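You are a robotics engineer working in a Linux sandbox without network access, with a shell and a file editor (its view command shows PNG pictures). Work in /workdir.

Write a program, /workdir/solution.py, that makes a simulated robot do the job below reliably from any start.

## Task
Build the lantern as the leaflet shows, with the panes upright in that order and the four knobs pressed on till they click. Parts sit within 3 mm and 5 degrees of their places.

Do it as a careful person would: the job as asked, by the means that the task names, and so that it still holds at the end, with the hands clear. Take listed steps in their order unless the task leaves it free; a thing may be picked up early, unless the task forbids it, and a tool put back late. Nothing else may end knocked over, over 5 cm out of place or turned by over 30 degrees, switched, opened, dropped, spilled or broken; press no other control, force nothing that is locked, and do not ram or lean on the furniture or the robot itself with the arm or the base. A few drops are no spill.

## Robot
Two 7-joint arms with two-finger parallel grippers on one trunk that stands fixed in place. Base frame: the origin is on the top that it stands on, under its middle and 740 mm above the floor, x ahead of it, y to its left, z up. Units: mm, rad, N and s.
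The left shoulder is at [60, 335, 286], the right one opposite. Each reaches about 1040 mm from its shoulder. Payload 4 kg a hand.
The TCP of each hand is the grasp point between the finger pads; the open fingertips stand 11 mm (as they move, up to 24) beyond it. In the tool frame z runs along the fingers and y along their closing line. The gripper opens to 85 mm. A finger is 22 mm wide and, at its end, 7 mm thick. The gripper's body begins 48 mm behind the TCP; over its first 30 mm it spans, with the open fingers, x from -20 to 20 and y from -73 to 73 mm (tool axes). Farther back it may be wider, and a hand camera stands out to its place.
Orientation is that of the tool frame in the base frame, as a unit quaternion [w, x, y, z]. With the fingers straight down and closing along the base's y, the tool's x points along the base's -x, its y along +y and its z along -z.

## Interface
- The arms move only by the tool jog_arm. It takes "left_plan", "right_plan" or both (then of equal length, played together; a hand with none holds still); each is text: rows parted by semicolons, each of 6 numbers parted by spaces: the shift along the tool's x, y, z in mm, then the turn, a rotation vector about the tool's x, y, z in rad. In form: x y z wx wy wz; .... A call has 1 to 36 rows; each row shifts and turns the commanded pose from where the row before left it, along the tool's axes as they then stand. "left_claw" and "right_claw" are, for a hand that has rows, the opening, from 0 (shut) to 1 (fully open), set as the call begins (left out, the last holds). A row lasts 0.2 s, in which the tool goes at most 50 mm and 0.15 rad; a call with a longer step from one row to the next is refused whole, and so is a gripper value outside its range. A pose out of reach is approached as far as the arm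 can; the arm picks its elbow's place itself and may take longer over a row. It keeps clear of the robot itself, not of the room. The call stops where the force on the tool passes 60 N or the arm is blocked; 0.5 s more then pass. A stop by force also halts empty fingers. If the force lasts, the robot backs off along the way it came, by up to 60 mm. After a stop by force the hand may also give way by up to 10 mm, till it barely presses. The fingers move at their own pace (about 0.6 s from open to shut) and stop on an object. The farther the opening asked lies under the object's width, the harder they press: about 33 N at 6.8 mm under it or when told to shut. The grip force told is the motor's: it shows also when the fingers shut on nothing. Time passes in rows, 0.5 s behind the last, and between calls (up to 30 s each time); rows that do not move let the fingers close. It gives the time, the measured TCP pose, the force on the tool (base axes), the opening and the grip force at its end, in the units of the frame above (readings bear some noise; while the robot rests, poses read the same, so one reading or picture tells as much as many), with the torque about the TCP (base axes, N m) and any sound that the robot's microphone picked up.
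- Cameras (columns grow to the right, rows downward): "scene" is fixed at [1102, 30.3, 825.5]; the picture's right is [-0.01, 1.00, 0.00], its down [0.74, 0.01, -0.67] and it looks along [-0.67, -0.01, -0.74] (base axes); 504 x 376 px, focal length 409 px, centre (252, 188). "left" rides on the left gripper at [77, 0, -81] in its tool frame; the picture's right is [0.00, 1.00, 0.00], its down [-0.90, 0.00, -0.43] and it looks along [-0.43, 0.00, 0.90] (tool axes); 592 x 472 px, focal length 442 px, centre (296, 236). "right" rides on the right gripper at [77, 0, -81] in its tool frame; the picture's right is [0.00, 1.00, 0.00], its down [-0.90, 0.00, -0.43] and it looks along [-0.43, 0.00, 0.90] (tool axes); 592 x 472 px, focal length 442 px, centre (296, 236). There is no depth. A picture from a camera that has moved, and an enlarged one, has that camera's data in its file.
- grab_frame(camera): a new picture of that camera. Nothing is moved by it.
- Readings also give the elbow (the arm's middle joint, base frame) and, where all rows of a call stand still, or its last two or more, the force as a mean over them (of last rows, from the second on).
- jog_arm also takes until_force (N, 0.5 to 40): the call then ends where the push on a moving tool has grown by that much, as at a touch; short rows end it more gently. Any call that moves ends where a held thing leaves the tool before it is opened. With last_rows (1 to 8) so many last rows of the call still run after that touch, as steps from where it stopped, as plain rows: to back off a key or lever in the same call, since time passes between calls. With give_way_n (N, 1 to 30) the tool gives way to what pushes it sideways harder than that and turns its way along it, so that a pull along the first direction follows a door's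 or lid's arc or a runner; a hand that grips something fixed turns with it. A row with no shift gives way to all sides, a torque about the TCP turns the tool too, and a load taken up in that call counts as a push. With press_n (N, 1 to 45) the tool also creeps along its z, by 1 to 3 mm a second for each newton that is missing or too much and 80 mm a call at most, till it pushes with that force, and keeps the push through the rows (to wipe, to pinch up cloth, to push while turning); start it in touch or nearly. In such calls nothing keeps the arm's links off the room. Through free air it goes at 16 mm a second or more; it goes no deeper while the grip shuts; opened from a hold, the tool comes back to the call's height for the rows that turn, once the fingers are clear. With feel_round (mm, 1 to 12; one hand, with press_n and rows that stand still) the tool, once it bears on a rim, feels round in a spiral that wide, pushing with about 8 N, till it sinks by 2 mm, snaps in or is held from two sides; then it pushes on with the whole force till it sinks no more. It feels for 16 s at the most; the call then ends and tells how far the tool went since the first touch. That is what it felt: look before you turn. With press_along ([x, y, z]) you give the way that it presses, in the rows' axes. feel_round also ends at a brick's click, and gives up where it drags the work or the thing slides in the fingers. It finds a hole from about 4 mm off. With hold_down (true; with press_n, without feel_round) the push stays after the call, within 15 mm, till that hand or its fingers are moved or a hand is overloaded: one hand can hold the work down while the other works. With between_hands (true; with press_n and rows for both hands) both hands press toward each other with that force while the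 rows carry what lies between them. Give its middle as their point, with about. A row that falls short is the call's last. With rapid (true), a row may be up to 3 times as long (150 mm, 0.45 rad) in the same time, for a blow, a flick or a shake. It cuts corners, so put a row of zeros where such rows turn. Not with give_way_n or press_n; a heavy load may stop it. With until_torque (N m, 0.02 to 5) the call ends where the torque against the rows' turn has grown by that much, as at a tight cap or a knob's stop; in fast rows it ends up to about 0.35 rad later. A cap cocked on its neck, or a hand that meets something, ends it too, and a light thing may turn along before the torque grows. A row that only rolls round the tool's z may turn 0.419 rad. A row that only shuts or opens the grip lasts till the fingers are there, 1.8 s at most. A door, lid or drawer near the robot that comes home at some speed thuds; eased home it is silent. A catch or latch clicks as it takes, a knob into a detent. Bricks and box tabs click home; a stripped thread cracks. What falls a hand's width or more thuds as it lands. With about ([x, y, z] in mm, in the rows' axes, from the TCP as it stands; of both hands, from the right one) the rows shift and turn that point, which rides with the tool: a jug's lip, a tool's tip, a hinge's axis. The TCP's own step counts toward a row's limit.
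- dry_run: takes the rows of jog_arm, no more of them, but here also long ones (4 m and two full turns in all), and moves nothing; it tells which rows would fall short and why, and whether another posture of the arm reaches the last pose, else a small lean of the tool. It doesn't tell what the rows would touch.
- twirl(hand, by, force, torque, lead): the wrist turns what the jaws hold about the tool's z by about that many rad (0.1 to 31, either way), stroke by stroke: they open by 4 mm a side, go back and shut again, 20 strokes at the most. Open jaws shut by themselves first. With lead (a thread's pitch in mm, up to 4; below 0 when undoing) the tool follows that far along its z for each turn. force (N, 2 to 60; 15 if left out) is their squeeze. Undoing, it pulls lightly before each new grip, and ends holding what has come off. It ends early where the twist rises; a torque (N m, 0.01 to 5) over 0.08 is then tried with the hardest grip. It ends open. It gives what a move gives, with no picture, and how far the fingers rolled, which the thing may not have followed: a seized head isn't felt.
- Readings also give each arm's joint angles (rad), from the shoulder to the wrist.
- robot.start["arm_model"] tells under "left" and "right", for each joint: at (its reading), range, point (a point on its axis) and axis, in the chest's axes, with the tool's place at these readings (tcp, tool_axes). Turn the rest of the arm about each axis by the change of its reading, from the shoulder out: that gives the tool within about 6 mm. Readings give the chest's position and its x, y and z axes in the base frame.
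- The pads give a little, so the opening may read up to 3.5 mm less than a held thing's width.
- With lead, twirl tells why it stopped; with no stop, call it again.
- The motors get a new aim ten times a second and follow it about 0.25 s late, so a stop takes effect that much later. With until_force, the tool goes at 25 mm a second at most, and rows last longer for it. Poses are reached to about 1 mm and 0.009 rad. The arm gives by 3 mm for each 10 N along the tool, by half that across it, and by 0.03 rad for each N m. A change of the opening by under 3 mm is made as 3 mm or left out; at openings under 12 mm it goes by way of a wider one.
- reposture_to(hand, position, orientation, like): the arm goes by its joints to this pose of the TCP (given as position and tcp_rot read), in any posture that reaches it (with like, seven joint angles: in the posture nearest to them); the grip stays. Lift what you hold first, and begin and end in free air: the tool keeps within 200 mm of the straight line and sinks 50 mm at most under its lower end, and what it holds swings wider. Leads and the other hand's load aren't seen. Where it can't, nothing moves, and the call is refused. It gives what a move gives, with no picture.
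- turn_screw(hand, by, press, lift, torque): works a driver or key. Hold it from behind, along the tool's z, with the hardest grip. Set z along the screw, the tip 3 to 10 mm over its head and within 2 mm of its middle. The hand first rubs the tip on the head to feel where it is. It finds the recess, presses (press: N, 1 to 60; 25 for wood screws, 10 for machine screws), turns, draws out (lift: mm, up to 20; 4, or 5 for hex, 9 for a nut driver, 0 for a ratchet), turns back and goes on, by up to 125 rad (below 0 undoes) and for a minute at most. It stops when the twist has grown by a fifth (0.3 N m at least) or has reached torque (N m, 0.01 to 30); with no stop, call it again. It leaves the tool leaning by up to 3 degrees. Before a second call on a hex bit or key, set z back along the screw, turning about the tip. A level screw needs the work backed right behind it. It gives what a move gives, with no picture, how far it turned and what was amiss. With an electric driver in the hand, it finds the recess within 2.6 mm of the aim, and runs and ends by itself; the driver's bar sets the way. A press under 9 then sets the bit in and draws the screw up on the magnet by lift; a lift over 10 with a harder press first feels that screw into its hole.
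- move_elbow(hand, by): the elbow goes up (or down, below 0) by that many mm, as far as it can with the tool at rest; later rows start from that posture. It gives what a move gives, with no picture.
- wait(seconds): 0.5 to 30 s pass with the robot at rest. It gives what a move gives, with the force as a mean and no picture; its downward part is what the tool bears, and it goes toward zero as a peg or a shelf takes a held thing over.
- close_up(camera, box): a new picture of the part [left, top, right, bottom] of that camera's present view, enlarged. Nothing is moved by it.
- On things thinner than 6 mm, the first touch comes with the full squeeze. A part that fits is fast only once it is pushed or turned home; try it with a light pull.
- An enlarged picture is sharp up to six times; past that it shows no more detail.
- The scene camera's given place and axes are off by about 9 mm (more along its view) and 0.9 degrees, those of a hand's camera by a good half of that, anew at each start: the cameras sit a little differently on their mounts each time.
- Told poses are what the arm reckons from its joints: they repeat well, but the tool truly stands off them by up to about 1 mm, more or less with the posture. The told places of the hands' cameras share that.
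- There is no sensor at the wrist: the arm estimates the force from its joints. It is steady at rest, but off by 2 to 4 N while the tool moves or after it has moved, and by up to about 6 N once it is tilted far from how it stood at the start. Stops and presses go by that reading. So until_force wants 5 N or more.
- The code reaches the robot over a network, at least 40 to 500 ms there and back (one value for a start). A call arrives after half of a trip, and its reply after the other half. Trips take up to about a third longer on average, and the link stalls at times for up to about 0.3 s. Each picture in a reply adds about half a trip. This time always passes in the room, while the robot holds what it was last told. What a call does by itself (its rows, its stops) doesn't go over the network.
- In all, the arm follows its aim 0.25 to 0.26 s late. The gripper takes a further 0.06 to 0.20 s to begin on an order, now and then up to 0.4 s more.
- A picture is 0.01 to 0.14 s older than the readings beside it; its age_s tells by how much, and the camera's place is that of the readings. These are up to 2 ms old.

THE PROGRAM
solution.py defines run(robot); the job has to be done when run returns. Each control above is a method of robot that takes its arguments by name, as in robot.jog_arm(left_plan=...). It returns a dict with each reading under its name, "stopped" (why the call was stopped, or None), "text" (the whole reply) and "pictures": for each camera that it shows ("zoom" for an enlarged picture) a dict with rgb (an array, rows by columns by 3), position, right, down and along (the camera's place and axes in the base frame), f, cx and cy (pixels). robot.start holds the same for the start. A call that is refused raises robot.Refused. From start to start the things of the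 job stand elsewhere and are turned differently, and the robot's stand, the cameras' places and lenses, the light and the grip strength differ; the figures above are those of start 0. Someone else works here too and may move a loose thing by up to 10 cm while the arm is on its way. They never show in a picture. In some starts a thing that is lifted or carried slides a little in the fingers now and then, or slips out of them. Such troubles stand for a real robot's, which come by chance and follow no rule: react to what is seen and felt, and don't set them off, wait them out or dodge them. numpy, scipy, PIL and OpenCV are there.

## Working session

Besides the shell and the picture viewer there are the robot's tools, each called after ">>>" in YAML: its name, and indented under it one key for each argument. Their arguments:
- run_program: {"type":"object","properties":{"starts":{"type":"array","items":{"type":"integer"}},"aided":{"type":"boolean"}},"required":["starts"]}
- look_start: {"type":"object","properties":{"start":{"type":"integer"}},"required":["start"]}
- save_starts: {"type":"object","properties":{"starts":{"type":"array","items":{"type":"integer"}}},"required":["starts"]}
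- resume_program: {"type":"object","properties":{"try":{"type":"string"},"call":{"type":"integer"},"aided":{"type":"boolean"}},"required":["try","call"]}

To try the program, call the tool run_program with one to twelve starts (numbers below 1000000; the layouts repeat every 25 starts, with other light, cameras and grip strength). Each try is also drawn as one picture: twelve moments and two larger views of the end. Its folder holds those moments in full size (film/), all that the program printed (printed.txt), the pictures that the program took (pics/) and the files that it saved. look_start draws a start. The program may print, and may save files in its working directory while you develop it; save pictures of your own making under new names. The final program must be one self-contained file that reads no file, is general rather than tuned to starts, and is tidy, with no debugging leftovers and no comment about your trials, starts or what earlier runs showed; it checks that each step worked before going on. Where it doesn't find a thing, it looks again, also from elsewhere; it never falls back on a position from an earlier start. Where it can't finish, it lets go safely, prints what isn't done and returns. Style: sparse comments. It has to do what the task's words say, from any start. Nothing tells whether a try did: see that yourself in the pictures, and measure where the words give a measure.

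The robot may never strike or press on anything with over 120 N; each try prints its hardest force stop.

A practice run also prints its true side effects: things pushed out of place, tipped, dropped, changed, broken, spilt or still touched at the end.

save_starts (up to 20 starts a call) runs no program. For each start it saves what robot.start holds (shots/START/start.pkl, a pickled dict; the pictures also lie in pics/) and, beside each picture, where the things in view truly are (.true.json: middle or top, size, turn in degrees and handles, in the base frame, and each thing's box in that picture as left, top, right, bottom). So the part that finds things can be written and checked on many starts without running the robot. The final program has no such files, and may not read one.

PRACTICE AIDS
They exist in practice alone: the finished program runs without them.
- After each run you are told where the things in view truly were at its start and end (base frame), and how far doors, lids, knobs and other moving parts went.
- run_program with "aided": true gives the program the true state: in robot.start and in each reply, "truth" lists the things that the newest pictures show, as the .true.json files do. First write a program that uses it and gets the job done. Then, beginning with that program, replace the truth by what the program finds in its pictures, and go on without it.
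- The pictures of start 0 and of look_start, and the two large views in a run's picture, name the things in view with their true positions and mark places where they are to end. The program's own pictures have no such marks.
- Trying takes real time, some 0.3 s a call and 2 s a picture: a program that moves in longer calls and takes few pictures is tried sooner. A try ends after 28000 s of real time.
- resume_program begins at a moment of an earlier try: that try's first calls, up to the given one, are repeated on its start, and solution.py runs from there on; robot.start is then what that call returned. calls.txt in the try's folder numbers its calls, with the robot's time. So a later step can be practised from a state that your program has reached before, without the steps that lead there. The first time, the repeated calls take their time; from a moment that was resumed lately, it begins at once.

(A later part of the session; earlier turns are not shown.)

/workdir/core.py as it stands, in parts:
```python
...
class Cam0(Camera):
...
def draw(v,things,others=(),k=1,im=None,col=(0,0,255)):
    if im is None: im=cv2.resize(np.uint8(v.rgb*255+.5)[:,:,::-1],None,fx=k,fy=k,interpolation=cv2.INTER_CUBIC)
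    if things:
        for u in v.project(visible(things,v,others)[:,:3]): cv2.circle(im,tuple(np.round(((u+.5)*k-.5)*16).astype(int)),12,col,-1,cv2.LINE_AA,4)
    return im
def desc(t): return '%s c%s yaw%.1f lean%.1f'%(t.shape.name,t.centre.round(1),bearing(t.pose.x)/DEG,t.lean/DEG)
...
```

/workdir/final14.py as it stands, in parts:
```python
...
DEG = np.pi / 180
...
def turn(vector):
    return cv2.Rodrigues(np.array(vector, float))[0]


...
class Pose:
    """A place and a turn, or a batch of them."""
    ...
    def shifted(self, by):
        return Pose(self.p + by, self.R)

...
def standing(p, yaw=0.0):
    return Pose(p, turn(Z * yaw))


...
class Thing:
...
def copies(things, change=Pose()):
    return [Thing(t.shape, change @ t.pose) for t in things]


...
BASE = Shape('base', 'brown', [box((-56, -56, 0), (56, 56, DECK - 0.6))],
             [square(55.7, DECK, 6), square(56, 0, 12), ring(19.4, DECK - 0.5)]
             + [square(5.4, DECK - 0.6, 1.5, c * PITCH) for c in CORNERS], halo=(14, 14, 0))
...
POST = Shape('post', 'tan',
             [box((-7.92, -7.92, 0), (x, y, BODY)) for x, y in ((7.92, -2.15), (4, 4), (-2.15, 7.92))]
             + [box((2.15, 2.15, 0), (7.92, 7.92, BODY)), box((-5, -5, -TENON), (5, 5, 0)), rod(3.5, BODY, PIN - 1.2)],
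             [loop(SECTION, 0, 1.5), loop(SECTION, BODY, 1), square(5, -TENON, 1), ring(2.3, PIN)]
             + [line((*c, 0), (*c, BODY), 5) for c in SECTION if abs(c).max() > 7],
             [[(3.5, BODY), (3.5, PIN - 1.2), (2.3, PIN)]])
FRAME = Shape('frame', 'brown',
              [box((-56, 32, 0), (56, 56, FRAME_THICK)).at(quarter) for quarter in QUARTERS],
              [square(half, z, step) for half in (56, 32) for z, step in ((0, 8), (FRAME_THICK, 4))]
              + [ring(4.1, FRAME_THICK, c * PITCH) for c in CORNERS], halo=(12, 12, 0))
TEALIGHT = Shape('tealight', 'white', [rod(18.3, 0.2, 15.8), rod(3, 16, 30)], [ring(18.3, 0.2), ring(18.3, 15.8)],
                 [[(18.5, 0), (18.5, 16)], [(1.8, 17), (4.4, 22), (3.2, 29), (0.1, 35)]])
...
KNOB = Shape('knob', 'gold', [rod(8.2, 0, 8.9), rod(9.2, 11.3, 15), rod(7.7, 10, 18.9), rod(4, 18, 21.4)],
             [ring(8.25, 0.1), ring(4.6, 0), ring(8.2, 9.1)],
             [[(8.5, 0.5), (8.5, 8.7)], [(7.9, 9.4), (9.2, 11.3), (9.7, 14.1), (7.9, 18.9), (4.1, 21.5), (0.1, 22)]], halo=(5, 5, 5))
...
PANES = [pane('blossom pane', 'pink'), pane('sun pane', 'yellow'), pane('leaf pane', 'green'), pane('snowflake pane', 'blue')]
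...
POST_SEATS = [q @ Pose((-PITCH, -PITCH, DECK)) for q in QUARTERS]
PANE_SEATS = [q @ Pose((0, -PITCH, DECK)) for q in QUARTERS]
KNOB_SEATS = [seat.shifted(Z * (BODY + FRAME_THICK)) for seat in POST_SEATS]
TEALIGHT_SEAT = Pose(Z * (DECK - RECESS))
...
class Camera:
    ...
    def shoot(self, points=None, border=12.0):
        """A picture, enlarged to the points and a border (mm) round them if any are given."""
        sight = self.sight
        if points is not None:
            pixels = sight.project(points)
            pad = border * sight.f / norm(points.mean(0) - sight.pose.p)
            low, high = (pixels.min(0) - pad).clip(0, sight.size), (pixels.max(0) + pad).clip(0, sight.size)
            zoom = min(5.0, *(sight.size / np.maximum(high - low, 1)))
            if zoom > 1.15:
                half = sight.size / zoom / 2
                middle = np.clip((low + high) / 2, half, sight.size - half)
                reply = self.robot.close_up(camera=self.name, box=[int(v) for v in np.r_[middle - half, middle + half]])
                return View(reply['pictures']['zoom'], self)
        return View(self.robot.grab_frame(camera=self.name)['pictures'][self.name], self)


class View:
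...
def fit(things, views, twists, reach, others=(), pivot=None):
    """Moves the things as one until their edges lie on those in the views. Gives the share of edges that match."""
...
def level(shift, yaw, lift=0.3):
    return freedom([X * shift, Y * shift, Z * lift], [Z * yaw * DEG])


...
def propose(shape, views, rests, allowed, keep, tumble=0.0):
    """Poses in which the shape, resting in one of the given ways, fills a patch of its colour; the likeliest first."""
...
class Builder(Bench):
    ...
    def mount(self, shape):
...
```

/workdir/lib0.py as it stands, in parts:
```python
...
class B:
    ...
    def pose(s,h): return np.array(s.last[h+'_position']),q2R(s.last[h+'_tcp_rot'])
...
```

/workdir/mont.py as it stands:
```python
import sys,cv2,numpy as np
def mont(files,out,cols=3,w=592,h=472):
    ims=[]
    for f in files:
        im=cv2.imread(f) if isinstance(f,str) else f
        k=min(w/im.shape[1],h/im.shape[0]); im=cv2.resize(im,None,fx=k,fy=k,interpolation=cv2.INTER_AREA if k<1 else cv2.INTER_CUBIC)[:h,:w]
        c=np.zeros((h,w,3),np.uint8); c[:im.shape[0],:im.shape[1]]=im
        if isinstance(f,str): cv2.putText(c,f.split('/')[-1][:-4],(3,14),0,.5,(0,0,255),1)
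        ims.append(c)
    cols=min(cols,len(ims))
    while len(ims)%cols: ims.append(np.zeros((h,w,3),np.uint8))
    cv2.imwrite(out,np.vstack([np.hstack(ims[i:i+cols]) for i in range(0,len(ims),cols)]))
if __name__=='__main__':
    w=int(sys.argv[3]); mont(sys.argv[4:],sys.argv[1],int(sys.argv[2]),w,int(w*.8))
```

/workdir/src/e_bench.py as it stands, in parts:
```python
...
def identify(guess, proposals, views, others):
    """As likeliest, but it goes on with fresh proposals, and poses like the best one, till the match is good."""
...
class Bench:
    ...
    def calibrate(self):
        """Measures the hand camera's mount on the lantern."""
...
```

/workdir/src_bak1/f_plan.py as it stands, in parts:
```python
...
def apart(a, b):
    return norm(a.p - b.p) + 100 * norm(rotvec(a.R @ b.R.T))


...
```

```bash
cd /workdir && ls runs/042_start229/pics | grep png | tr '\n' ' ' | sed 's/.png//g' | tail -c 2600; echo; cat runs/042_start229/pics/$(ls runs/042_start229/pics | grep json | tail -1); echo; awk '$1>=985' runs/042_start229/calls.txt | sed 's/ s / /; s/jog_arm/J/; s/dry_run/d/; s/close_up/C/; s/grab_frame/G/' | tr '\n' ';'
```

```text
zoom 1090_zoom 1093_zoom 1096_zoom 1099_zoom 1102_zoom 1105_zoom 1108_zoom 1111_zoom 1114_zoom 1117_zoom 111_zoom 1120_zoom 1123_zoom 1129_zoom 1132_zoom 1135_zoom 1138_right 1141_zoom 1144_zoom 1147_zoom 1150_right 1153_zoom 1156_zoom 1159_zoom 1162_right 1173_scene 1177_zoom 1180_zoom 1183_zoom 1186_left 1189_left 1192_left 1195_zoom 1198_zoom 1202_zoom 1205_zoom 1208_zoom 1211_zoom 1214_zoom 122_zoom 1237_zoom 123_zoom 126_zoom 127_zoom 132_zoom 133_zoom 138_zoom 141_zoom 145_zoom 148_zoom 161_zoom 164_zoom 168_zoom 171_zoom 174_zoom 178_zoom 189_right 196_zoom 200_zoom 203_zoom 208_zoom 219_zoom 223_zoom 226_zoom 229_zoom 232_zoom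 236_zoom 247_zoom 248_zoom 251_zoom 252_zoom 257_zoom 258_zoom 261_zoom 264_zoom 267_zoom 271_zoom 281_zoom 282_zoom 285_right 286_zoom 291_zoom 292_zoom 297_zoom 300_zoom 303_zoom 307_zoom 318_zoom 321_zoom 325_zoom 328_zoom 331_zoom 334_zoom 348_zoom 349_zoom 353_zoom 354_zoom 356_zoom 357_zoom 361_zoom 362_zoom 370_zoom 373_zoom 376_zoom 379_zoom 390_zoom 391_zoom 395_zoom 398_zoom 401_zoom 404_zoom 407_zoom 411_zoom 414_zoom 417_zoom 427_zoom 428_zoom 431_zoom 432_zoom 434_zoom 435_zoom 439_right 440_zoom 443_zoom 446_zoom 449_zoom 460_zoom 461_zoom 463_zoom 464_zoom 468_right 469_zoom 474_zoom 477_zoom 481_zoom 491_zoom 492_zoom 494_zoom 495_zoom 499_right 500_zoom 503_zoom 507_zoom 510_zoom 520_zoom 521_zoom 523_zoom 524_zoom 526_zoom 527_zoom 531_right 532_zoom 536_zoom 539_zoom 542_zoom 553_zoom 556_zoom 559_zoom 562_zoom 566_zoom 576_zoom 577_zoom 579_zoom 580_zoom 584_zoom 585_zoom 588_zoom 591_zoom 594_zoom 598_zoom 608_right 609_zoom 611_right 612_zoom 614_right 615_zoom 619_zoom 620_zoom 623_zoom 624_zoom 628_zoom 629_zoom 633_zoom 636_zoom 639_zoom 643_zoom 651_zoom 654_zoom 657_zoom 662_zoom 672_right 673_zoom 675_right 676_zoom 680_right 681_zoom 684_zoom 685_zoom 689_zoom 690_zoom 694_zoom 697_zoom 700_zoom 703_zoom 712_zoom 718_zoom 722_zoom 725_zoom 728_zoom 731_zoom 742_zoom 745_zoom 748_zoom 751_zoom 754_zoom 758_right 768_zoom 771_zoom 774_zoom 777_right 792_zoom 795_zoom 798_zoom 801_zoom 811_zoom 812_zoom 814_right 815_zoom 819_zoom 820_zoom 823_right 824_zoom 829_zoom 830_zoom 833_zoom 836_zoom 839_zoom 842_right 850_scene 853_right 856_zoom 859_zoom 862_zoom 865_right 868_right 871_right 874_right 877_right 880_right 883_right 886_right 889_right 892_right 895_zoom 898_zoom 901_zoom 905_zoom 908_zoom 911_zoom 914_zoom 917_zoom 920_zoom 923_zoom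 926_zoom 929_zoom 932_zoom 935_zoom 938_zoom 941_zoom 945_zoom 948_zoom 951_right 961_zoom 964_zoom 967_zoom 970_right 981_zoom 984_zoom 987_zoom 990_right 
{"position": [526.8, 15.4, 463.1], "right": [0.5933, -0.805, -0.0007], "down": [-0.7265, -0.5358, 0.4303], "along": [-0.3467, -0.2548, -0.9027], "f": 442.3, "cx": 296.0, "cy": 236.0, "age_s": 0.021}
985 1797.1 J;986 1797.3 G;987 1797.6 d;988 1800.4 J;989 1800.5 G;990 1800.8 d;991 1803.5 J;992 1803.6 G;993 1803.9 d;994 1806.5 J;995 1806.7 G;996 1807.0 d;997 1809.6 J;998 1809.7 G;999 1810.0 d;1000 1812.9 J;1001 1813.0 G;1002 1814.3 d;1003 1816.1 J;1004 1816.2 G;1005 1816.8 d;1006 1821.0 J;1007 1821.1 C;1008 1821.4 d;1009 1824.5 J;1010 1824.6 C;1011 1824.9 d;1012 1830.7 J;1013 1830.8 C;1014 1834.8 d;1015 1836.8 J;1016 1837.0 C;1017 1837.2 d;1018 1840.8 J;1019 1840.9 C;1020 1841.2 d;1021 1849.1 J;1022 1850.7 J;1023 1850.8 C;1024 1855.1 d;1025 1857.9 J;1026 1858.0 C;1027 1858.3 d;1028 1861.1 J;1029 1861.3 C;1030 1861.6 d;1031 1865.6 J;1032 1865.7 C;1033 1877.8 d;1034 1881.2 J;1035 1881.3 C;1036 1881.5 d;1037 1885.0 J;1038 1885.1 C;1039 1885.4 d;1040 1889.4 J;1041 1889.5 C;1042 1893.8 d;1043 1895.6 J;1044 1895.7 C;1045 1896.0 d;1046 1898.2 J;1047 1898.3 C;1048 1898.6 d;1049 1901.8 J;1050 1902.0 C;1051 1906.4 d;1052 1909.0 J;1053 1909.2 C;1054 1909.4 d;1055 1912.0 J;1056 1912.2 C;1057 1912.4 d;1058 1914.8 J;1059 1915.0 C;1060 1918.9 d;1061 1925.7 J;1062 1926.2 d;1063 1933.4 J;1064 1933.5 C;1065 1933.8 d;1066 1937.3 J;1067 1937.4 C;1068 1937.8 d;1069 1943.8 J;1070 1944.1 C;1071 1948.8 d;1072 1951.8 J;1073 1952.0 G;1074 1963.4 d;1075 1966.4 J;1076 1966.5 C;1077 1966.8 d;1078 1970.0 J;1079 1970.2 C;1080 1970.5 d;1081 1976.5 J;1082 1976.7 C;1083 1981.3 d;1084 1985.4 J;1085 1985.5 G;1086 1995.9 d;1087 1998.9 J;1088 1999.0 C;1089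 1999.4 d;1090 2002.0 J;1091 2002.1 C;1092 2002.4 d;1093 2008.4 J;1094 2008.6 C;1095 2013.4 d;1096 2017.4 J;1097 2017.5 G;1098 2028.4 d;1099 2035.2 J;1100 2039.2 J;1101 2042.6 J;1102 2044.2 J;1103 2044.3 d;1104 2046.5 J;1105 2047.4 d;1106 2054.8 J;1107 2055.0 G;1108 2056.8 d;1109 2064.8 J;1110 2066.4 J;1111 2066.5 C;1112 2066.8 d;1113 2070.4 J;1114 2070.6 C;1115 2070.9 d;1116 2074.9 J;1117 2075.0 C;1118 2078.8 d;1119 2085.2 J;1120 2085.3 G;1121 2085.7 d;1122 2089.1 J;1123 2089.2 G;1124 2089.5 d;1125 2092.6 J;1126 2092.7 G;1127 2094.9 d;1128 2097.8 J;1129 2097.9 C;1130 2100.0 d;1131 2104.0 J;1132 2104.1 C;1133 2105.0 d;1134 2112.8 J;1135 2114.8 J;1136 2114.9 C;1137 2119.2 d;1138 2121.0 J;1139 2121.1 C;1140 2121.3 d;1141 2123.5 J;1142 2123.6 C;1143 2123.9 d;1144 2127.5 J;1145 2127.6 C;1146 2157.8 d;1147 2162.2 J;1148 2162.3 C;1149 2164.0 J;1150 2164.2 d;1151 2167.0 J;1152 2168.8 J;1153 2168.9 d;1154 2171.2 J;1155 2171.4 d;1156 2174.7 J;1157 2174.9 d;1158 2176.6 J;1159 2176.8 d;1160 2178.4 J;1161 2178.6 d;1162 2180.2 J;1163 2180.4 d;1164 2182.0 J;1165 2182.3 d;1166 2183.9 J;1167 2184.2 d;1168 2186.2 J;1169 2186.3 d;1170 2186.4 C;1171 2189.5 J;1172 2191.1 J;1173 2193.7 J;1174 2195.3 J;1175 2197.5 J;1176 2197.6 d;1177 2199.8 J;1178 2200.1 d;1179 2207.9 J;1180 2209.9 J;
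```

```bash
cd /workdir && cat > pm.py <<'E'
# pm.py rundir cols width first last [step] -> v/a.png montage of the program's own pictures
import sys,glob,cv2,json,numpy as np
from mont import mont
d,cols,w,a,b=sys.argv[1],*map(int,sys.argv[2:6]); step=int(sys.argv[6]) if len(sys.argv)>6 else 1
F=sorted(glob.glob(f'runs/{d}/pics/*.png'),key=lambda f:int(f.split('/')[-1].split('_')[0])); ims=[]
for f in [f for f in F if a<=int(f.split('/')[-1].split('_')[0])<=b][::step]:
    im=cv2.imread(f); j=json.load(open(f[:-3]+'json'))
    cv2.putText(im,f.split('/')[-1][:-4]+' '+str(np.round(j['position']).astype(int)),(3,28),0,.9,(255,0,255),2); ims.append(im)
mont(ims,'v/a.png',cols,w,int(w*.8)); print(len(ims))
E
python3 pm.py 042_start229 6 330 1125 1300
```

```text
27
```

View /workdir/v/a.png

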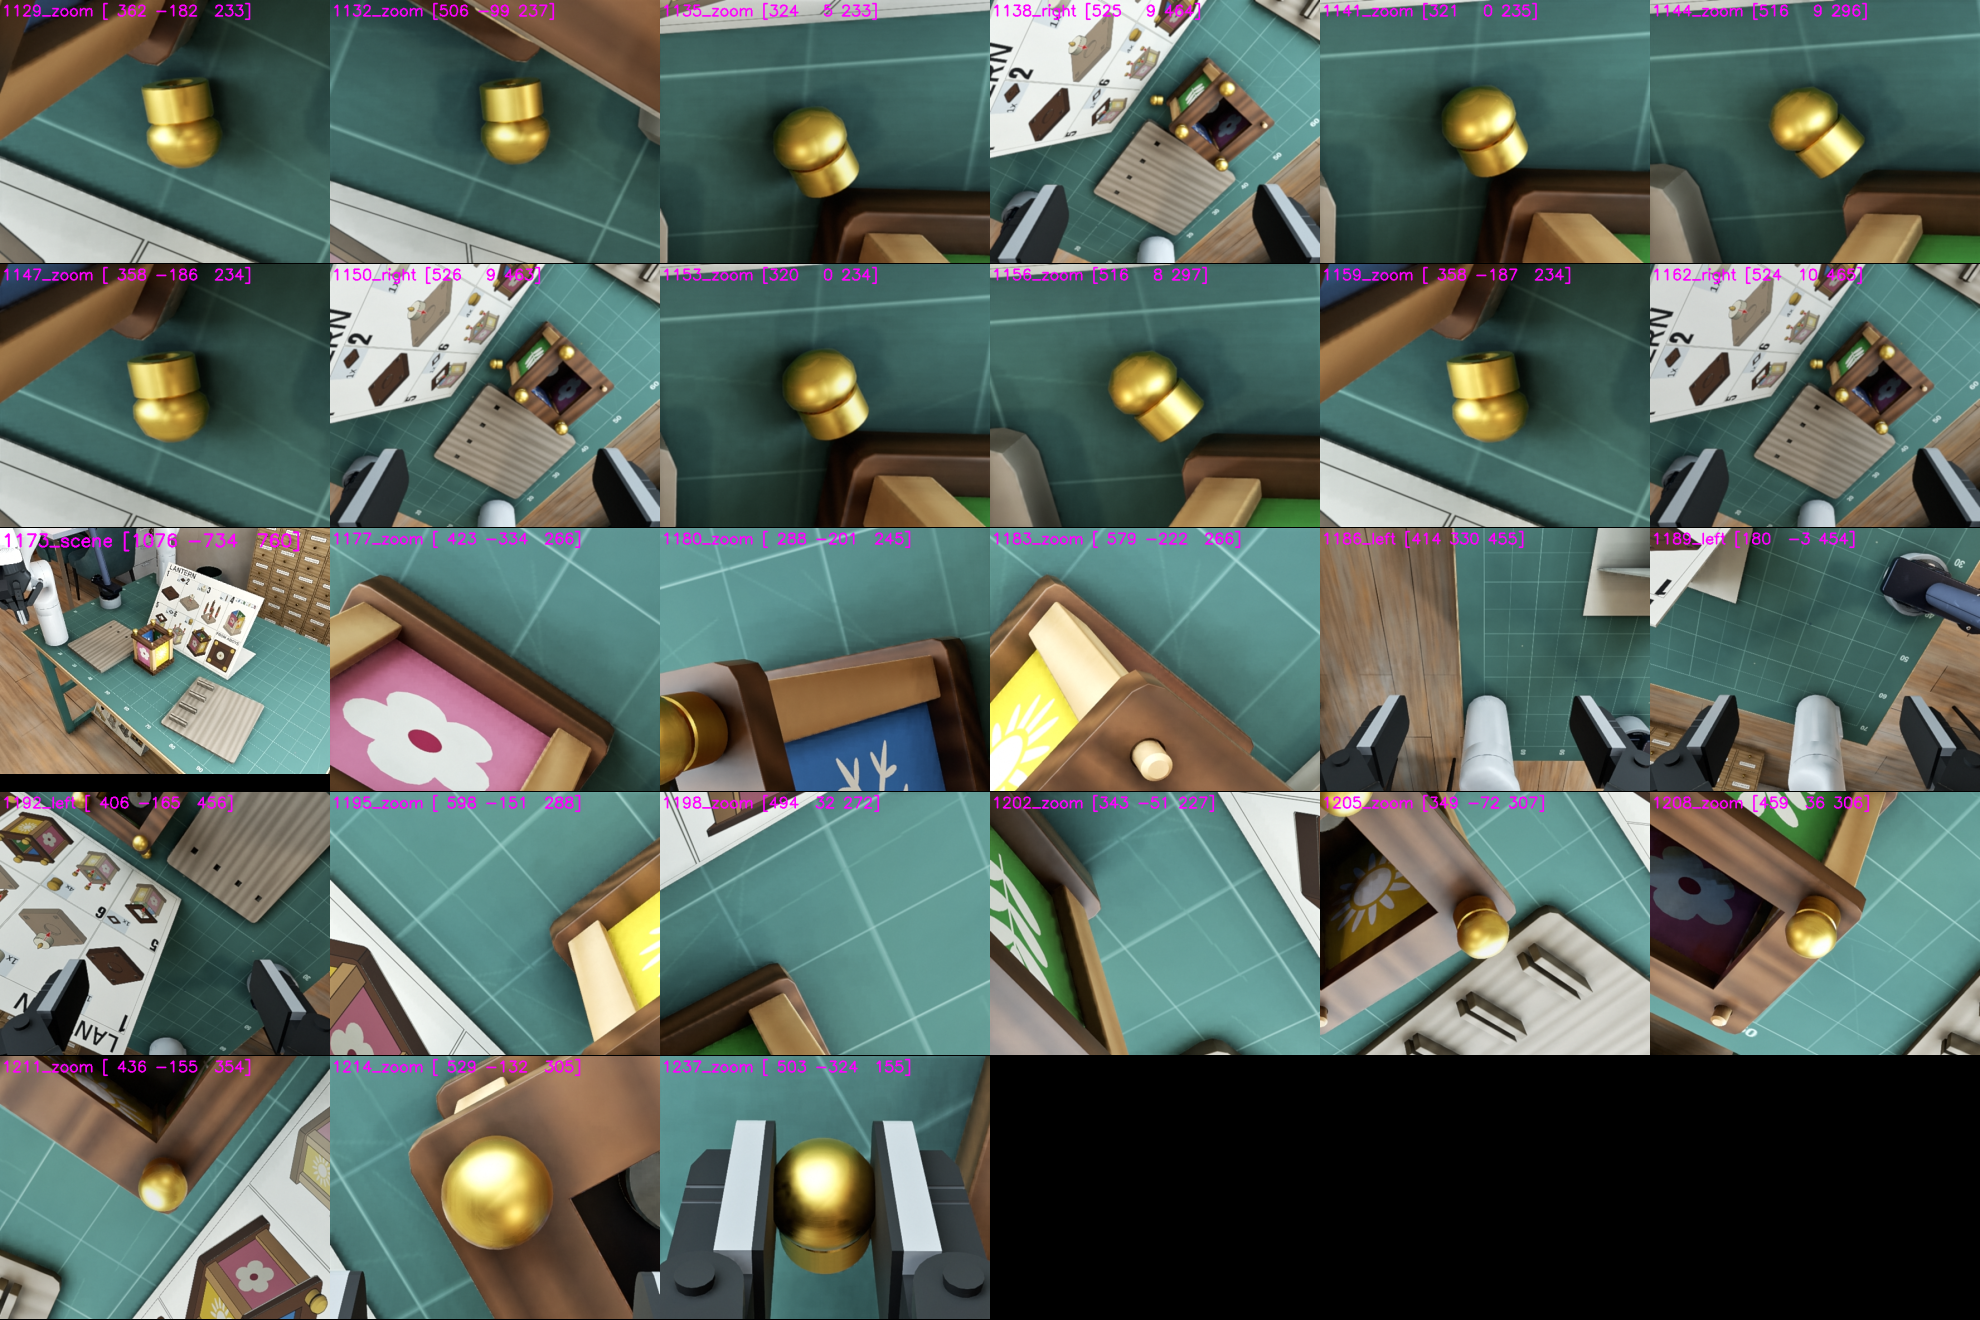

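```bash
cd /workdir && python3 pm.py 042_start229 8 250 829 1000 && cp v/a.png v/b.png && python3 pm.py 042_start229 8 250 1000 1128; sed -n '/def drags/,$p' src/f_plan.py
```

```text
48
39
    def drags(self, arms, on_table):
        """Each arm, pose of its shut fingers on the part and shift that would draw it into the open; the best first."""
        def openness(way):
            spaces = np.array([np.min([s.distance(body + way * k / 4) for s in walls], axis=0) for k in range(5)])
            return np.minimum(spaces[-1], 30).mean() if spaces.min() > min(spaces[0].min() - 1, 2) and on_table(body + way) else -np.inf

        part, touch = self.part, Grasp(Pose(Z * fingertip(0), HAND_DOWN), 0, True)
        floor = (part.pose @ part.shape.hull)[:, 2].min() + 4
        walls = [s for s in self.solids[arms[0]] if s.pose.p[2] + abs(s.pose.R[2]) @ s.half > floor]
        inside = part.pose @ part.shape.inside
        body = flat(inside) + Z * floor
        columns = np.vstack([part.centre, 0.3 * part.centre + 0.7 * inside[:8]])[:, None] + np.outer(np.arange(0, 30, 0.5), Z)
        tops = [column[np.argmax(gaps(column, part.solids) > 2)] for column in columns]
        turns = [a @ tilted(lean) @ b for lean in (0, 20, 40) for a in spins(12) for b in QUARTERS]
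        costs, poses = priced([(norm(top - part.centre) / 6, Pose(top) @ attitude) for top in tops for attitude in turns])
        ways = sorted((40 * heading(k * np.pi / 12) for k in range(24)), key=openness, reverse=True)
        for way, arm in itertools.product([way for way in ways if openness(way) > -np.inf], arms):
            free = self.screen(arm, poses.shifted(way) @ touch.hand, 0) < np.inf
            pose = self.cheapest(arm, touch, costs[free], poses[free]).pose
            if pose:
                yield arm, pose @ touch.hand, way
```

View /workdir/v/b.png

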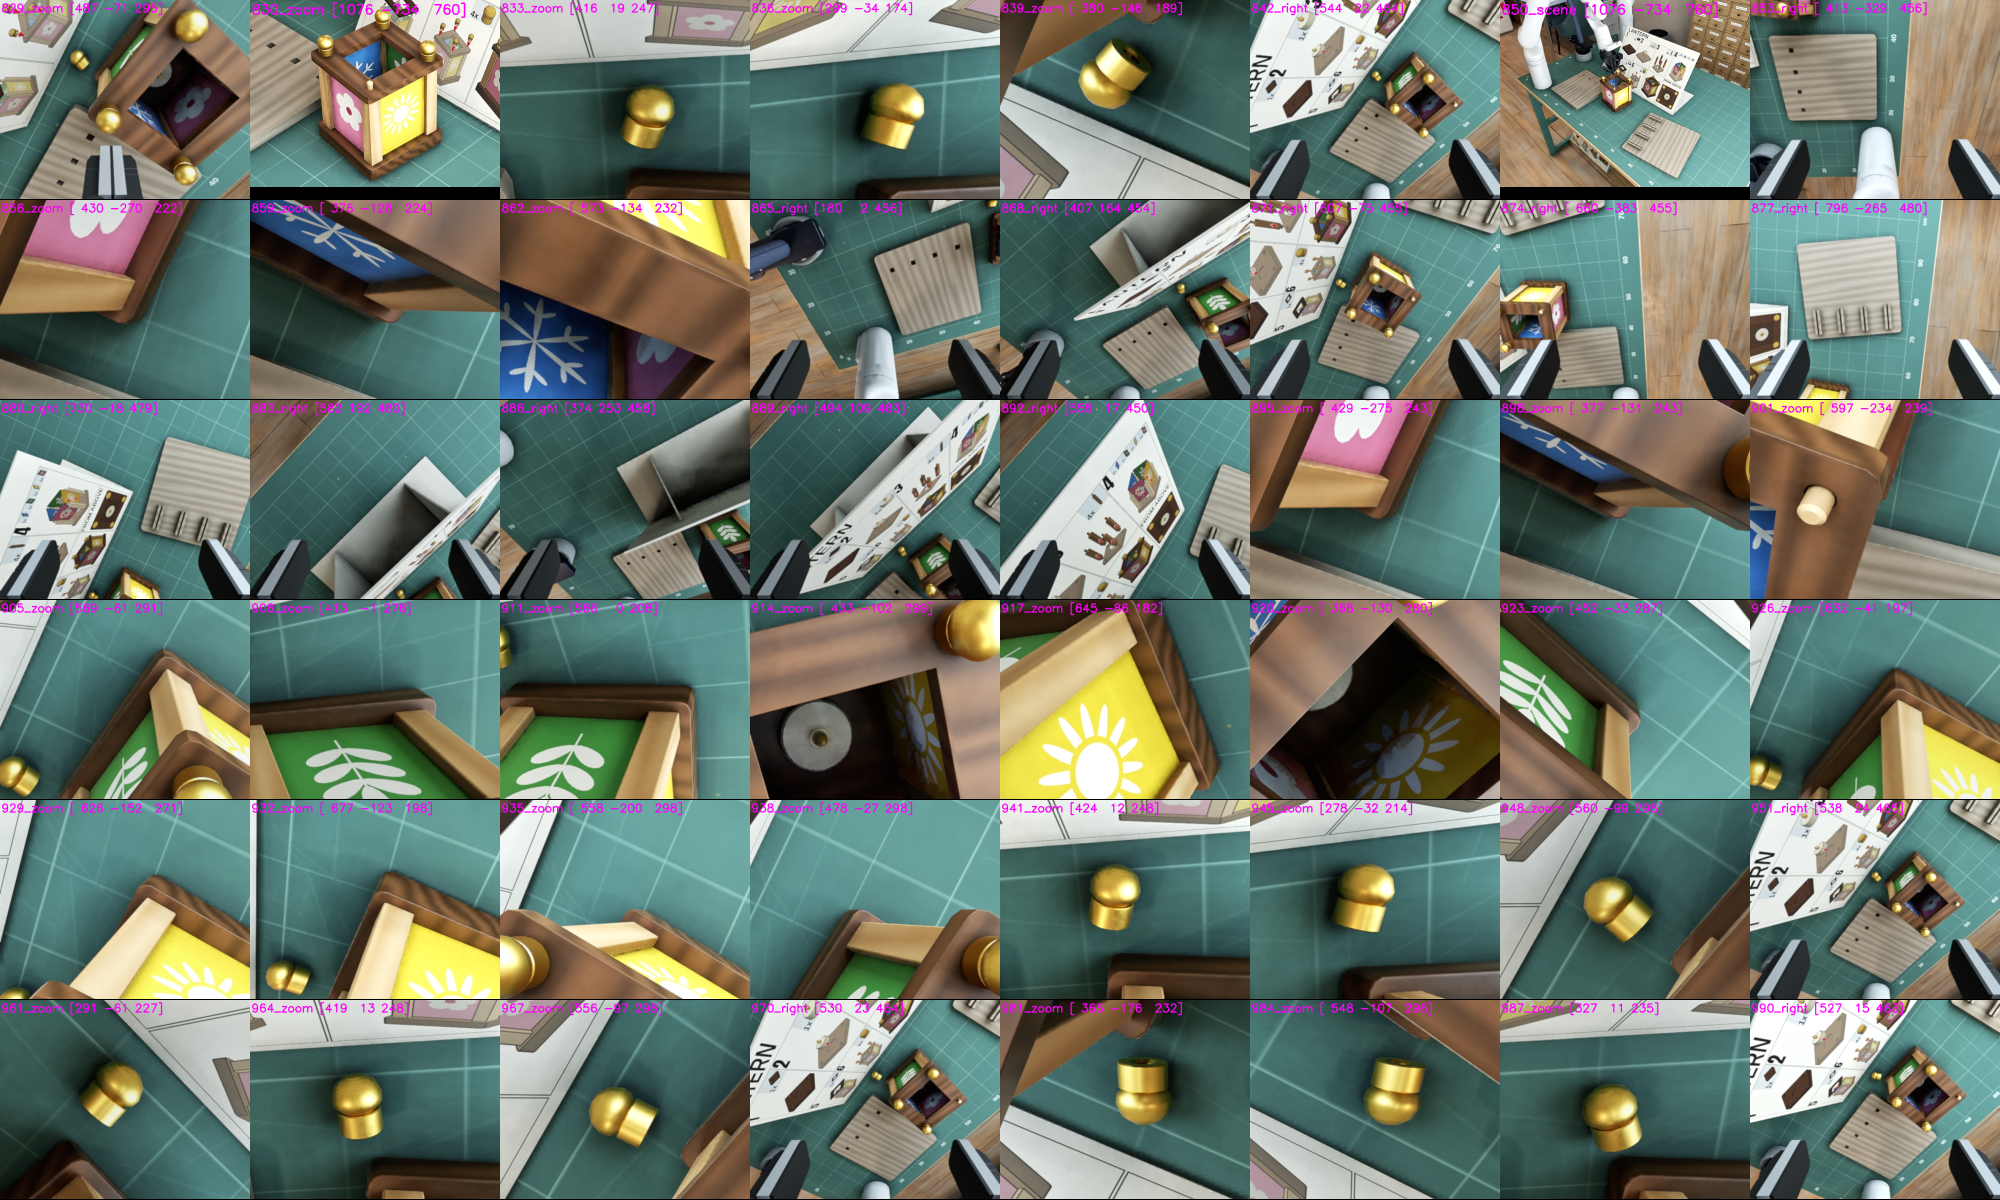

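View /workdir/v/a.png

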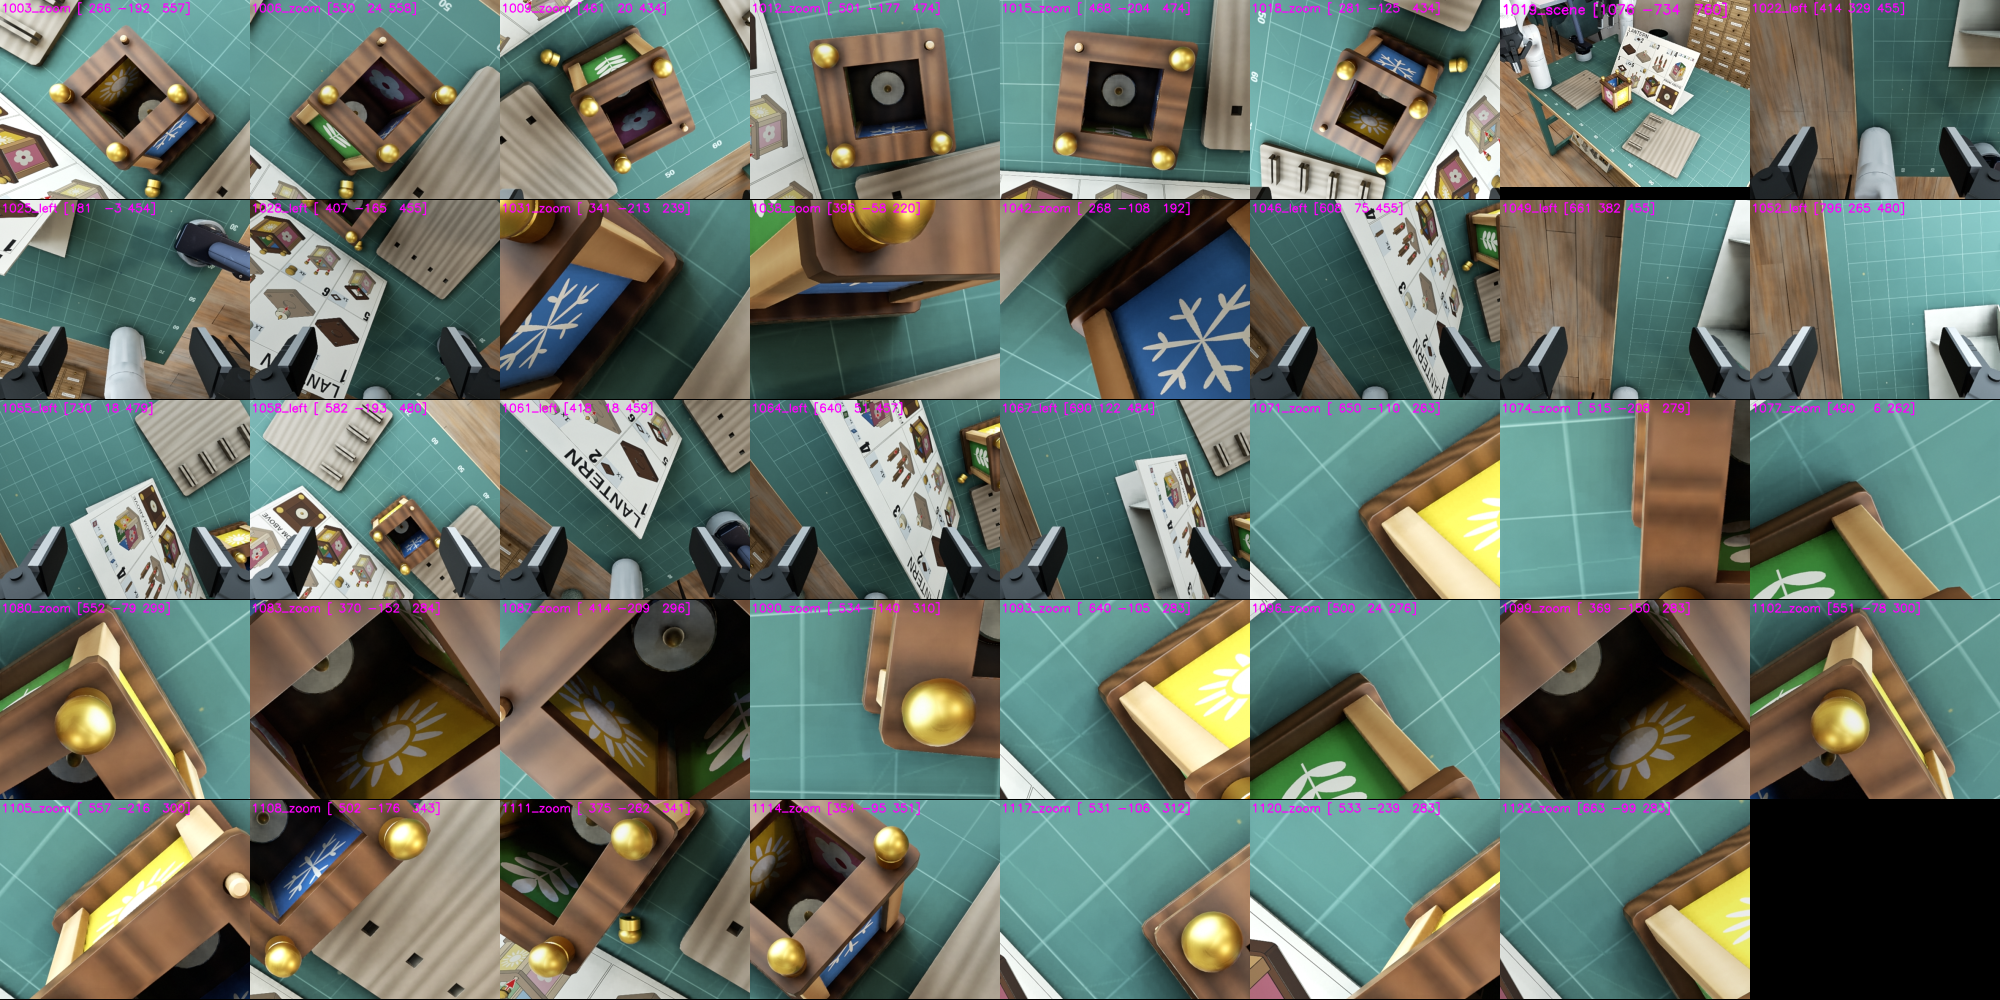

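```bash
cd /workdir
cat > t229.py <<'E'
from tw import *
import json
cams={}
def pic(d,name):
    j=json.load(open(f'runs/{d}/pics/{name}.json')); j['rgb']=cv2.imread(f'runs/{d}/pics/{name}.png')[:,:,::-1]
    c='scene' if j['position'][2]>700 else 'left' if 'left' in name else 'right'
    return View(j,cams.setdefault(c,Cam0(c)))
def lantern(pose,knobs=(0,2,3)):
    T=[Thing(BASE,pose),Thing(TEALIGHT,pose@TEALIGHT_SEAT)]+[Thing(POST,pose@s) for s in POST_SEATS]+[Thing(p,pose@s) for p,s in zip(PANES,PANE_SEATS)]
    return T+[Thing(FRAME,pose.shifted(Z*120))]+[Thing(KNOB,pose@KNOB_SEATS[k]) for k in knobs]
D='042_start229'
if __name__=='__main__':
    F=sorted((f.split('/')[-1][:-4] for f in glob.glob(f'runs/{D}/pics/*.png')),key=lambda f:int(f.split('_')[0])); print(F[:12])
    base=Thing(BASE,standing(np.array([460,-156,0.]),-7*DEG)); V=[pic(D,f) for f in F[3:9]]
    for _ in range(2): print(calibrate(cams['right'],[base],V))
    print(desc(base),cams['right'].mount.p)
    T=lantern(base.pose); ims=[]
    for n in ('842_right','951_right','970_right','990_right','1138_right','1150_right','1162_right','850_scene','1019_scene','1173_scene'):
        v=pic(D,n); best=max(((lambda t:(fit(t,[v],level(8,4),20),fit(t,[v],level(1,1),3),t)[1:])(copies(T)) for _ in range(5)),key=lambda r:r[0]); print(n,round(best[0],2),desc(best[1][0]))
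        if 'scene' in n: ims.append(draw(v,best[1],k=2))
    for g in (('833_zoom','836_zoom','839_zoom'),('941_zoom','945_zoom','948_zoom'),('961_zoom','964_zoom','967_zoom'),('981_zoom','984_zoom','987_zoom'),('1129_zoom','1132_zoom','1135_zoom'),('1141_zoom','1144_zoom','1147_zoom'),('1153_zoom','1156_zoom','1159_zoom')):
        V=[pic(D,n) for n in g]; P=propose(KNOB,V,[Pose(Z*9,turn(X*1.5))],lambda p:p[:,0]>0,2,1.5)
        k,s=identify(P[0],lambda n:[],V,[]); print(g[0],desc(k),k.pose.z.round(2),round(s,2))
    mont(ims,'v/a.png',3,660,500)
E
python3 t229.py; sed -n '1,/def drags/p' src/f_plan.py
```

```text
['000_scene', '000_left', '000_right', '014_scene', '018_zoom', '022_right', '026_zoom', '029_zoom', '033_zoom', '036_zoom', '040_zoom', '043_zoom']
[16.77  4.8   2.59  2.59  2.85  5.39]
[16.76  4.8   2.59  2.59  2.84  5.38]
base c[ 464.5 -156.     9.7] yaw-6.9 lean0.0 [-0.3   0.85  2.78]
842_right 0.47 base c[ 462.7 -156.3    9.5] yaw-6.9 lean0.0
951_right 0.49 base c[ 462.4 -156.7    9.5] yaw-6.9 lean0.0
970_right 0.49 base c[ 462.6 -156.5    9.6] yaw-6.9 lean0.0
990_right 0.48 base c[ 461.4 -157.     9.6] yaw-6.0 lean0.0
1138_right 0.48 base c[ 461.4 -157.2    9.6] yaw-6.0 lean0.0
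1150_right 0.48 base c[ 461.6 -157.2    9.7] yaw-6.1 lean0.0
1162_right 0.49 base c[ 461.5 -157.1    9.7] yaw-6.0 lean0.0
850_scene 0.57 base c[ 484.  -162.8    9.6] yaw-6.8 lean0.0
1019_scene 0.59 base c[ 483.  -163.8    9.6] yaw-5.8 lean0.0
1173_scene 0.58 base c[ 479.  -161.7    9.6] yaw-1.0 lean0.0
833_zoom knob c[421.5 -68.4  11. ] yaw177.6 lean73.3 [0.34 0.9  0.29] 0.44
941_zoom knob c[417.2 -66.7  10.5] yaw167.6 lean80.1 [0.26 0.95 0.17] 0.58
961_zoom knob c[409.2 -68.3   8.9] yaw-175.3 lean78.5 [-0.04  0.98  0.2 ] 0.6
981_zoom knob c[402.4 -78.4  11.4] yaw-160.2 lean87.6 [-0.37  0.93  0.04] 0.52
1129_zoom knob c[399.7 -82.3  11.1] yaw-149.6 lean81.3 [-0.5   0.86  0.15] 0.55
1141_zoom knob c[402.5 -79.7  11.3] yaw-147.5 lean76.1 [-0.51  0.82  0.24] 0.54
1153_zoom knob c[402.4 -79.6  11.4] yaw-128.5 lean76.4 [-0.52  0.82  0.24] 0.53


# ---------------------------------------------------------------- planning a grasp

Grasp = namedtuple('Grasp', 'hand width exact')  # hand: the tool in the part's frame
Choice = namedtuple('Choice', 'cost pose opening')
Plan = namedtuple('Plan', 'cost arm grasp pose opening')


def symmetries(shape):
    return spins({TEALIGHT: 36, KNOB: 36, POST: 1, FRAME: 4}.get(shape, 2))


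def pinches(sites, width, depths, most_tilt, exact=True, asides=(0, -2.5, 2.5, -5, 5, -7, 7)):
    """Ways to close along the y of each (cost, site), with the fingertips so deep beyond it: costs and a batch of grasps."""
    tips = [(0.5 * rank + 0.12 * abs(aside), Pose((aside, 0, depth - fingertip(width))))
            for rank, depth in enumerate(depths) for aside in asides]
    turns = [tilted(180 + tilt) for tilt in np.arange(-most_tilt, most_tilt + 1, 7.5)]
    costs, hands = priced([(cost + more, site @ tilt @ tip) for cost, site in sites for tilt in turns for more, tip in tips])
    return costs, Grasp(hands, width, exact)


def by_edges(grasp):
    return grasp.width > 60


def priced(options):
    return np.array([cost for cost, _ in options], float), stack([pose for _, pose in options])


@lru_cache
def grasps(shape):
    if shape is TEALIGHT:
        return [pinches([(0, Pose(Z * 11))], 37, (8, 5), 180)]
    if shape is KNOB:
        return [pinches([(0, Pose(Z * 13))], 19.4, (9, 6, 4), 180), pinches([(8, Pose(Z * 11))], 23, (7, 4), 60, False)]
    if shape is POST:
        sites = [(cost, Pose(Z * height) @ q) for cost, height in ((0, 84), (0.3, 60), (2, 35), (3, 12)) for q in QUARTERS]
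        return [pinches(sites, 16, (18, 10, 6, 3.5), 150)]
    if shape is FRAME:
        return [pinches([(0, Pose((0, 44, 5)) @ half) for half in spins(2)], 24, (3.3, 1.8, 0.2, -1.3), 45)]
    faces = [(0, Pose(Z * 88)), (3, Pose((27, 0, 88))), (3, Pose((-27, 0, 88)))]
    edges = [(cost, Pose(Z * height) @ QUARTERS[1]) for cost, height in ((6, 89), (5, 50), (7, 70), (7, 30), (8, 12))]
    return [pinches(faces, 3, (20, 14, 8), 90), pinches(edges, 75, (-1.5,), 150, asides=(-11, 11))]


def room(tool, openings, solids):
    """The least gap round the fingers as they come to the pose, or 0 where the hand can't go."""
    poses = stack([tool, tool.shifted(-20 * tool.z), tool.shifted(-STANDOFF * tool.z), tool.shifted(30 * Z)])
    gap = clearance(dots(np.vstack([finger_points(width) for width in openings])), poses, solids).min()
    return gap if gap > 1.2 and clearance(np.vstack([hand_balls(width) for width in openings]), poses, solids).min() > 3 else 0


class Planner:
    """Chooses the arm, the grasp and the place for one part."""

    def __init__(self, part, solids, failures):
        self.part, self.failures = part, failures
        self.solids = solids  # for each arm, what it has to keep clear of

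    def screen(self, arm, tools, width, bound=np.inf):
        """A lower limit to the cost of each pose of the tool; infinite where it is over the bound or plainly blocked."""
        failed = sum(np.maximum(1 - apart(tools, pose) / 80, 0) for pose in self.failures)
        costs = arm.chain.effort(tools) + 3 * failed * (failed + 1)
        costs[costs >= bound] = np.inf
        tips = dots([(11 * x, (width / 2 + y) * side, fingertip(width + 7)) for x, side in CORNERS for y in (3.5, 10.5)])
        for balls in (tips, hand_balls(width + 7)[::-3]):
            left = np.isfinite(costs)
            costs[left] += np.where(clearance(balls, tools[left], self.solids[arm]) > 1.2, 0, np.inf)
        return costs

    def reaches(self, arm, tool):
        return all(arm.chain.reaches(tool.shifted(by), self.solids[arm]) for by in (0, -STANDOFF * tool.z, STANDOFF * Z))

    def cheapest(self, arm, grasp, costs, poses, bound=np.inf):
        """The cheapest of the part's poses in which the arm can hold it so, with room to open the fingers."""
        tools = poses @ grasp.hand
        costs = costs + self.screen(arm, tools, grasp.width, bound - costs)
        best = Choice(bound, None, None)
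        for k, (extra, spare) in itertools.product(np.argsort(costs)[:40], ((0, 14), (1.5, 7))):
            opening = min(grasp.width + spare, FULL_OPEN)
            gap = costs[k] + extra < best.cost and room(tools[k], (grasp.width, opening), self.solids[arm])
            cost = costs[k] + extra + 0.3 * max(0, 3 - gap)
            if gap and cost < best.cost and self.reaches(arm, tools[k]):
                best = Choice(cost, poses[k], opening)
        return best

    def options(self, arms, places_for, poses):
        """Each arm and grasp that may do, with a lower limit to what taking and placing the part costs."""
        shape = self.part.shape
        alike = symmetries(shape) + [UPENDED @ same for same in symmetries(shape) if shape in PANES and shape not in MARKS]
        for own, kind in grasps(shape):
            hands, width, exact = kind
            if poses and not exact:
                continue
            picks = poses or (self.part.pose if exact else Pose(self.part.centre - shape.centre)) @ stack(alike)
            costs, places = places_for(kind)
            placing = (costs + lean_cost(hands.z @ places.R[:, 2].T)).min(1, initial=np.inf)
            unhindered = clearance(hand_balls(width)[::-2], Pose(Z * 999) @ hands, solids_of([Thing(shape, Pose(Z * 999))])) > 2
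            left = np.flatnonzero(np.isfinite(placing) & unhindered)
            for extra, arm in arms:
                taking = self.screen(arm, picks[None] @ hands[left, None], width).min(1)
                for k, cost in zip(left, taking):
                    if cost < np.inf:
                        yield extra + own[k], cost, placing[k], arm, Grasp(hands[k], width, exact), picks, (costs, places)

    def plan(self, arms, places_for, poses=None):
        """Over the (cost, arm) choices, the best way to take the part where it lies (or in one of the poses), or None."""
        best, bound = None, np.inf
        for own, taking, placing, arm, grasp, picks, places in sorted(self.options(arms, places_for, poses), key=lambda o: sum(o[:3])):
            if own + taking + placing >= bound:
                break
            place = self.cheapest(arm, grasp, *places, bound - own - taking)
            pick = place.pose and self.cheapest(arm, grasp, 0, picks, bound - own - place.cost)
            if pick and pick.pose:
                best = Plan(own + pick.cost + place.cost, arm, grasp, pick.pose, pick.opening)
                bound = best.cost - (1.5 if poses else 0.2)
        return best

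    def drags(self, arms, on_table):
```

```bash
cd /workdir; grep -h -A40 "knob slipped" runs/0[23]*/log.txt | grep -E "knob slipped|inspect True knob" | awk '/slipped/{s=1;next} s{print;s=0}' | cut -c1-90 | head -40; grep -c "no hand can" runs/0[23][2-9]*/log.txt | grep -v ":0"; grep -n "STATE 13\|STATE 11" runs/038_start204/log.txt runs/038_start200/log.txt  runs/038_start203/log.txt
```

```text
[c560 t898 v167] inspect True knob c[389.3 -59.2   8.7] yaw101.1 lean82.8/12
[c452 t829 v139] inspect True knob c[ 365.5 -363.2    9.7] yaw-72.0 lean82.9/22
[c614 t1076 v192] inspect True knob c[ 411.9 -156.3    8.9] yaw-164.6 lean81.9/104
[c1055 t1707 v341] inspect True knob c[ 320.7 -239.9   25. ] yaw-12.8 lean86.6/76
[c569 t920 v181] inspect True knob c[ 187.6 -116.7   25. ] yaw139.3 lean85.8/50
runs/022_start115/log.txt:17
runs/023_start123/log.txt:3
runs/036_start187/log.txt:19
runs/039_start208/log.txt:1
runs/038_start204/log.txt:196:[c363 t623 v110] STATE 11
runs/038_start204/log.txt:239:[c434 t736 v134] STATE 13
runs/038_start200/log.txt:190:[c390 t756 v115] STATE 11
runs/038_start200/log.txt:236:[c466 t898 v141] STATE 13
runs/038_start203/log.txt:232:[c413 t755 v132] STATE 11
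runs/038_start203/log.txt:272:[c486 t881 v156] STATE 13
```

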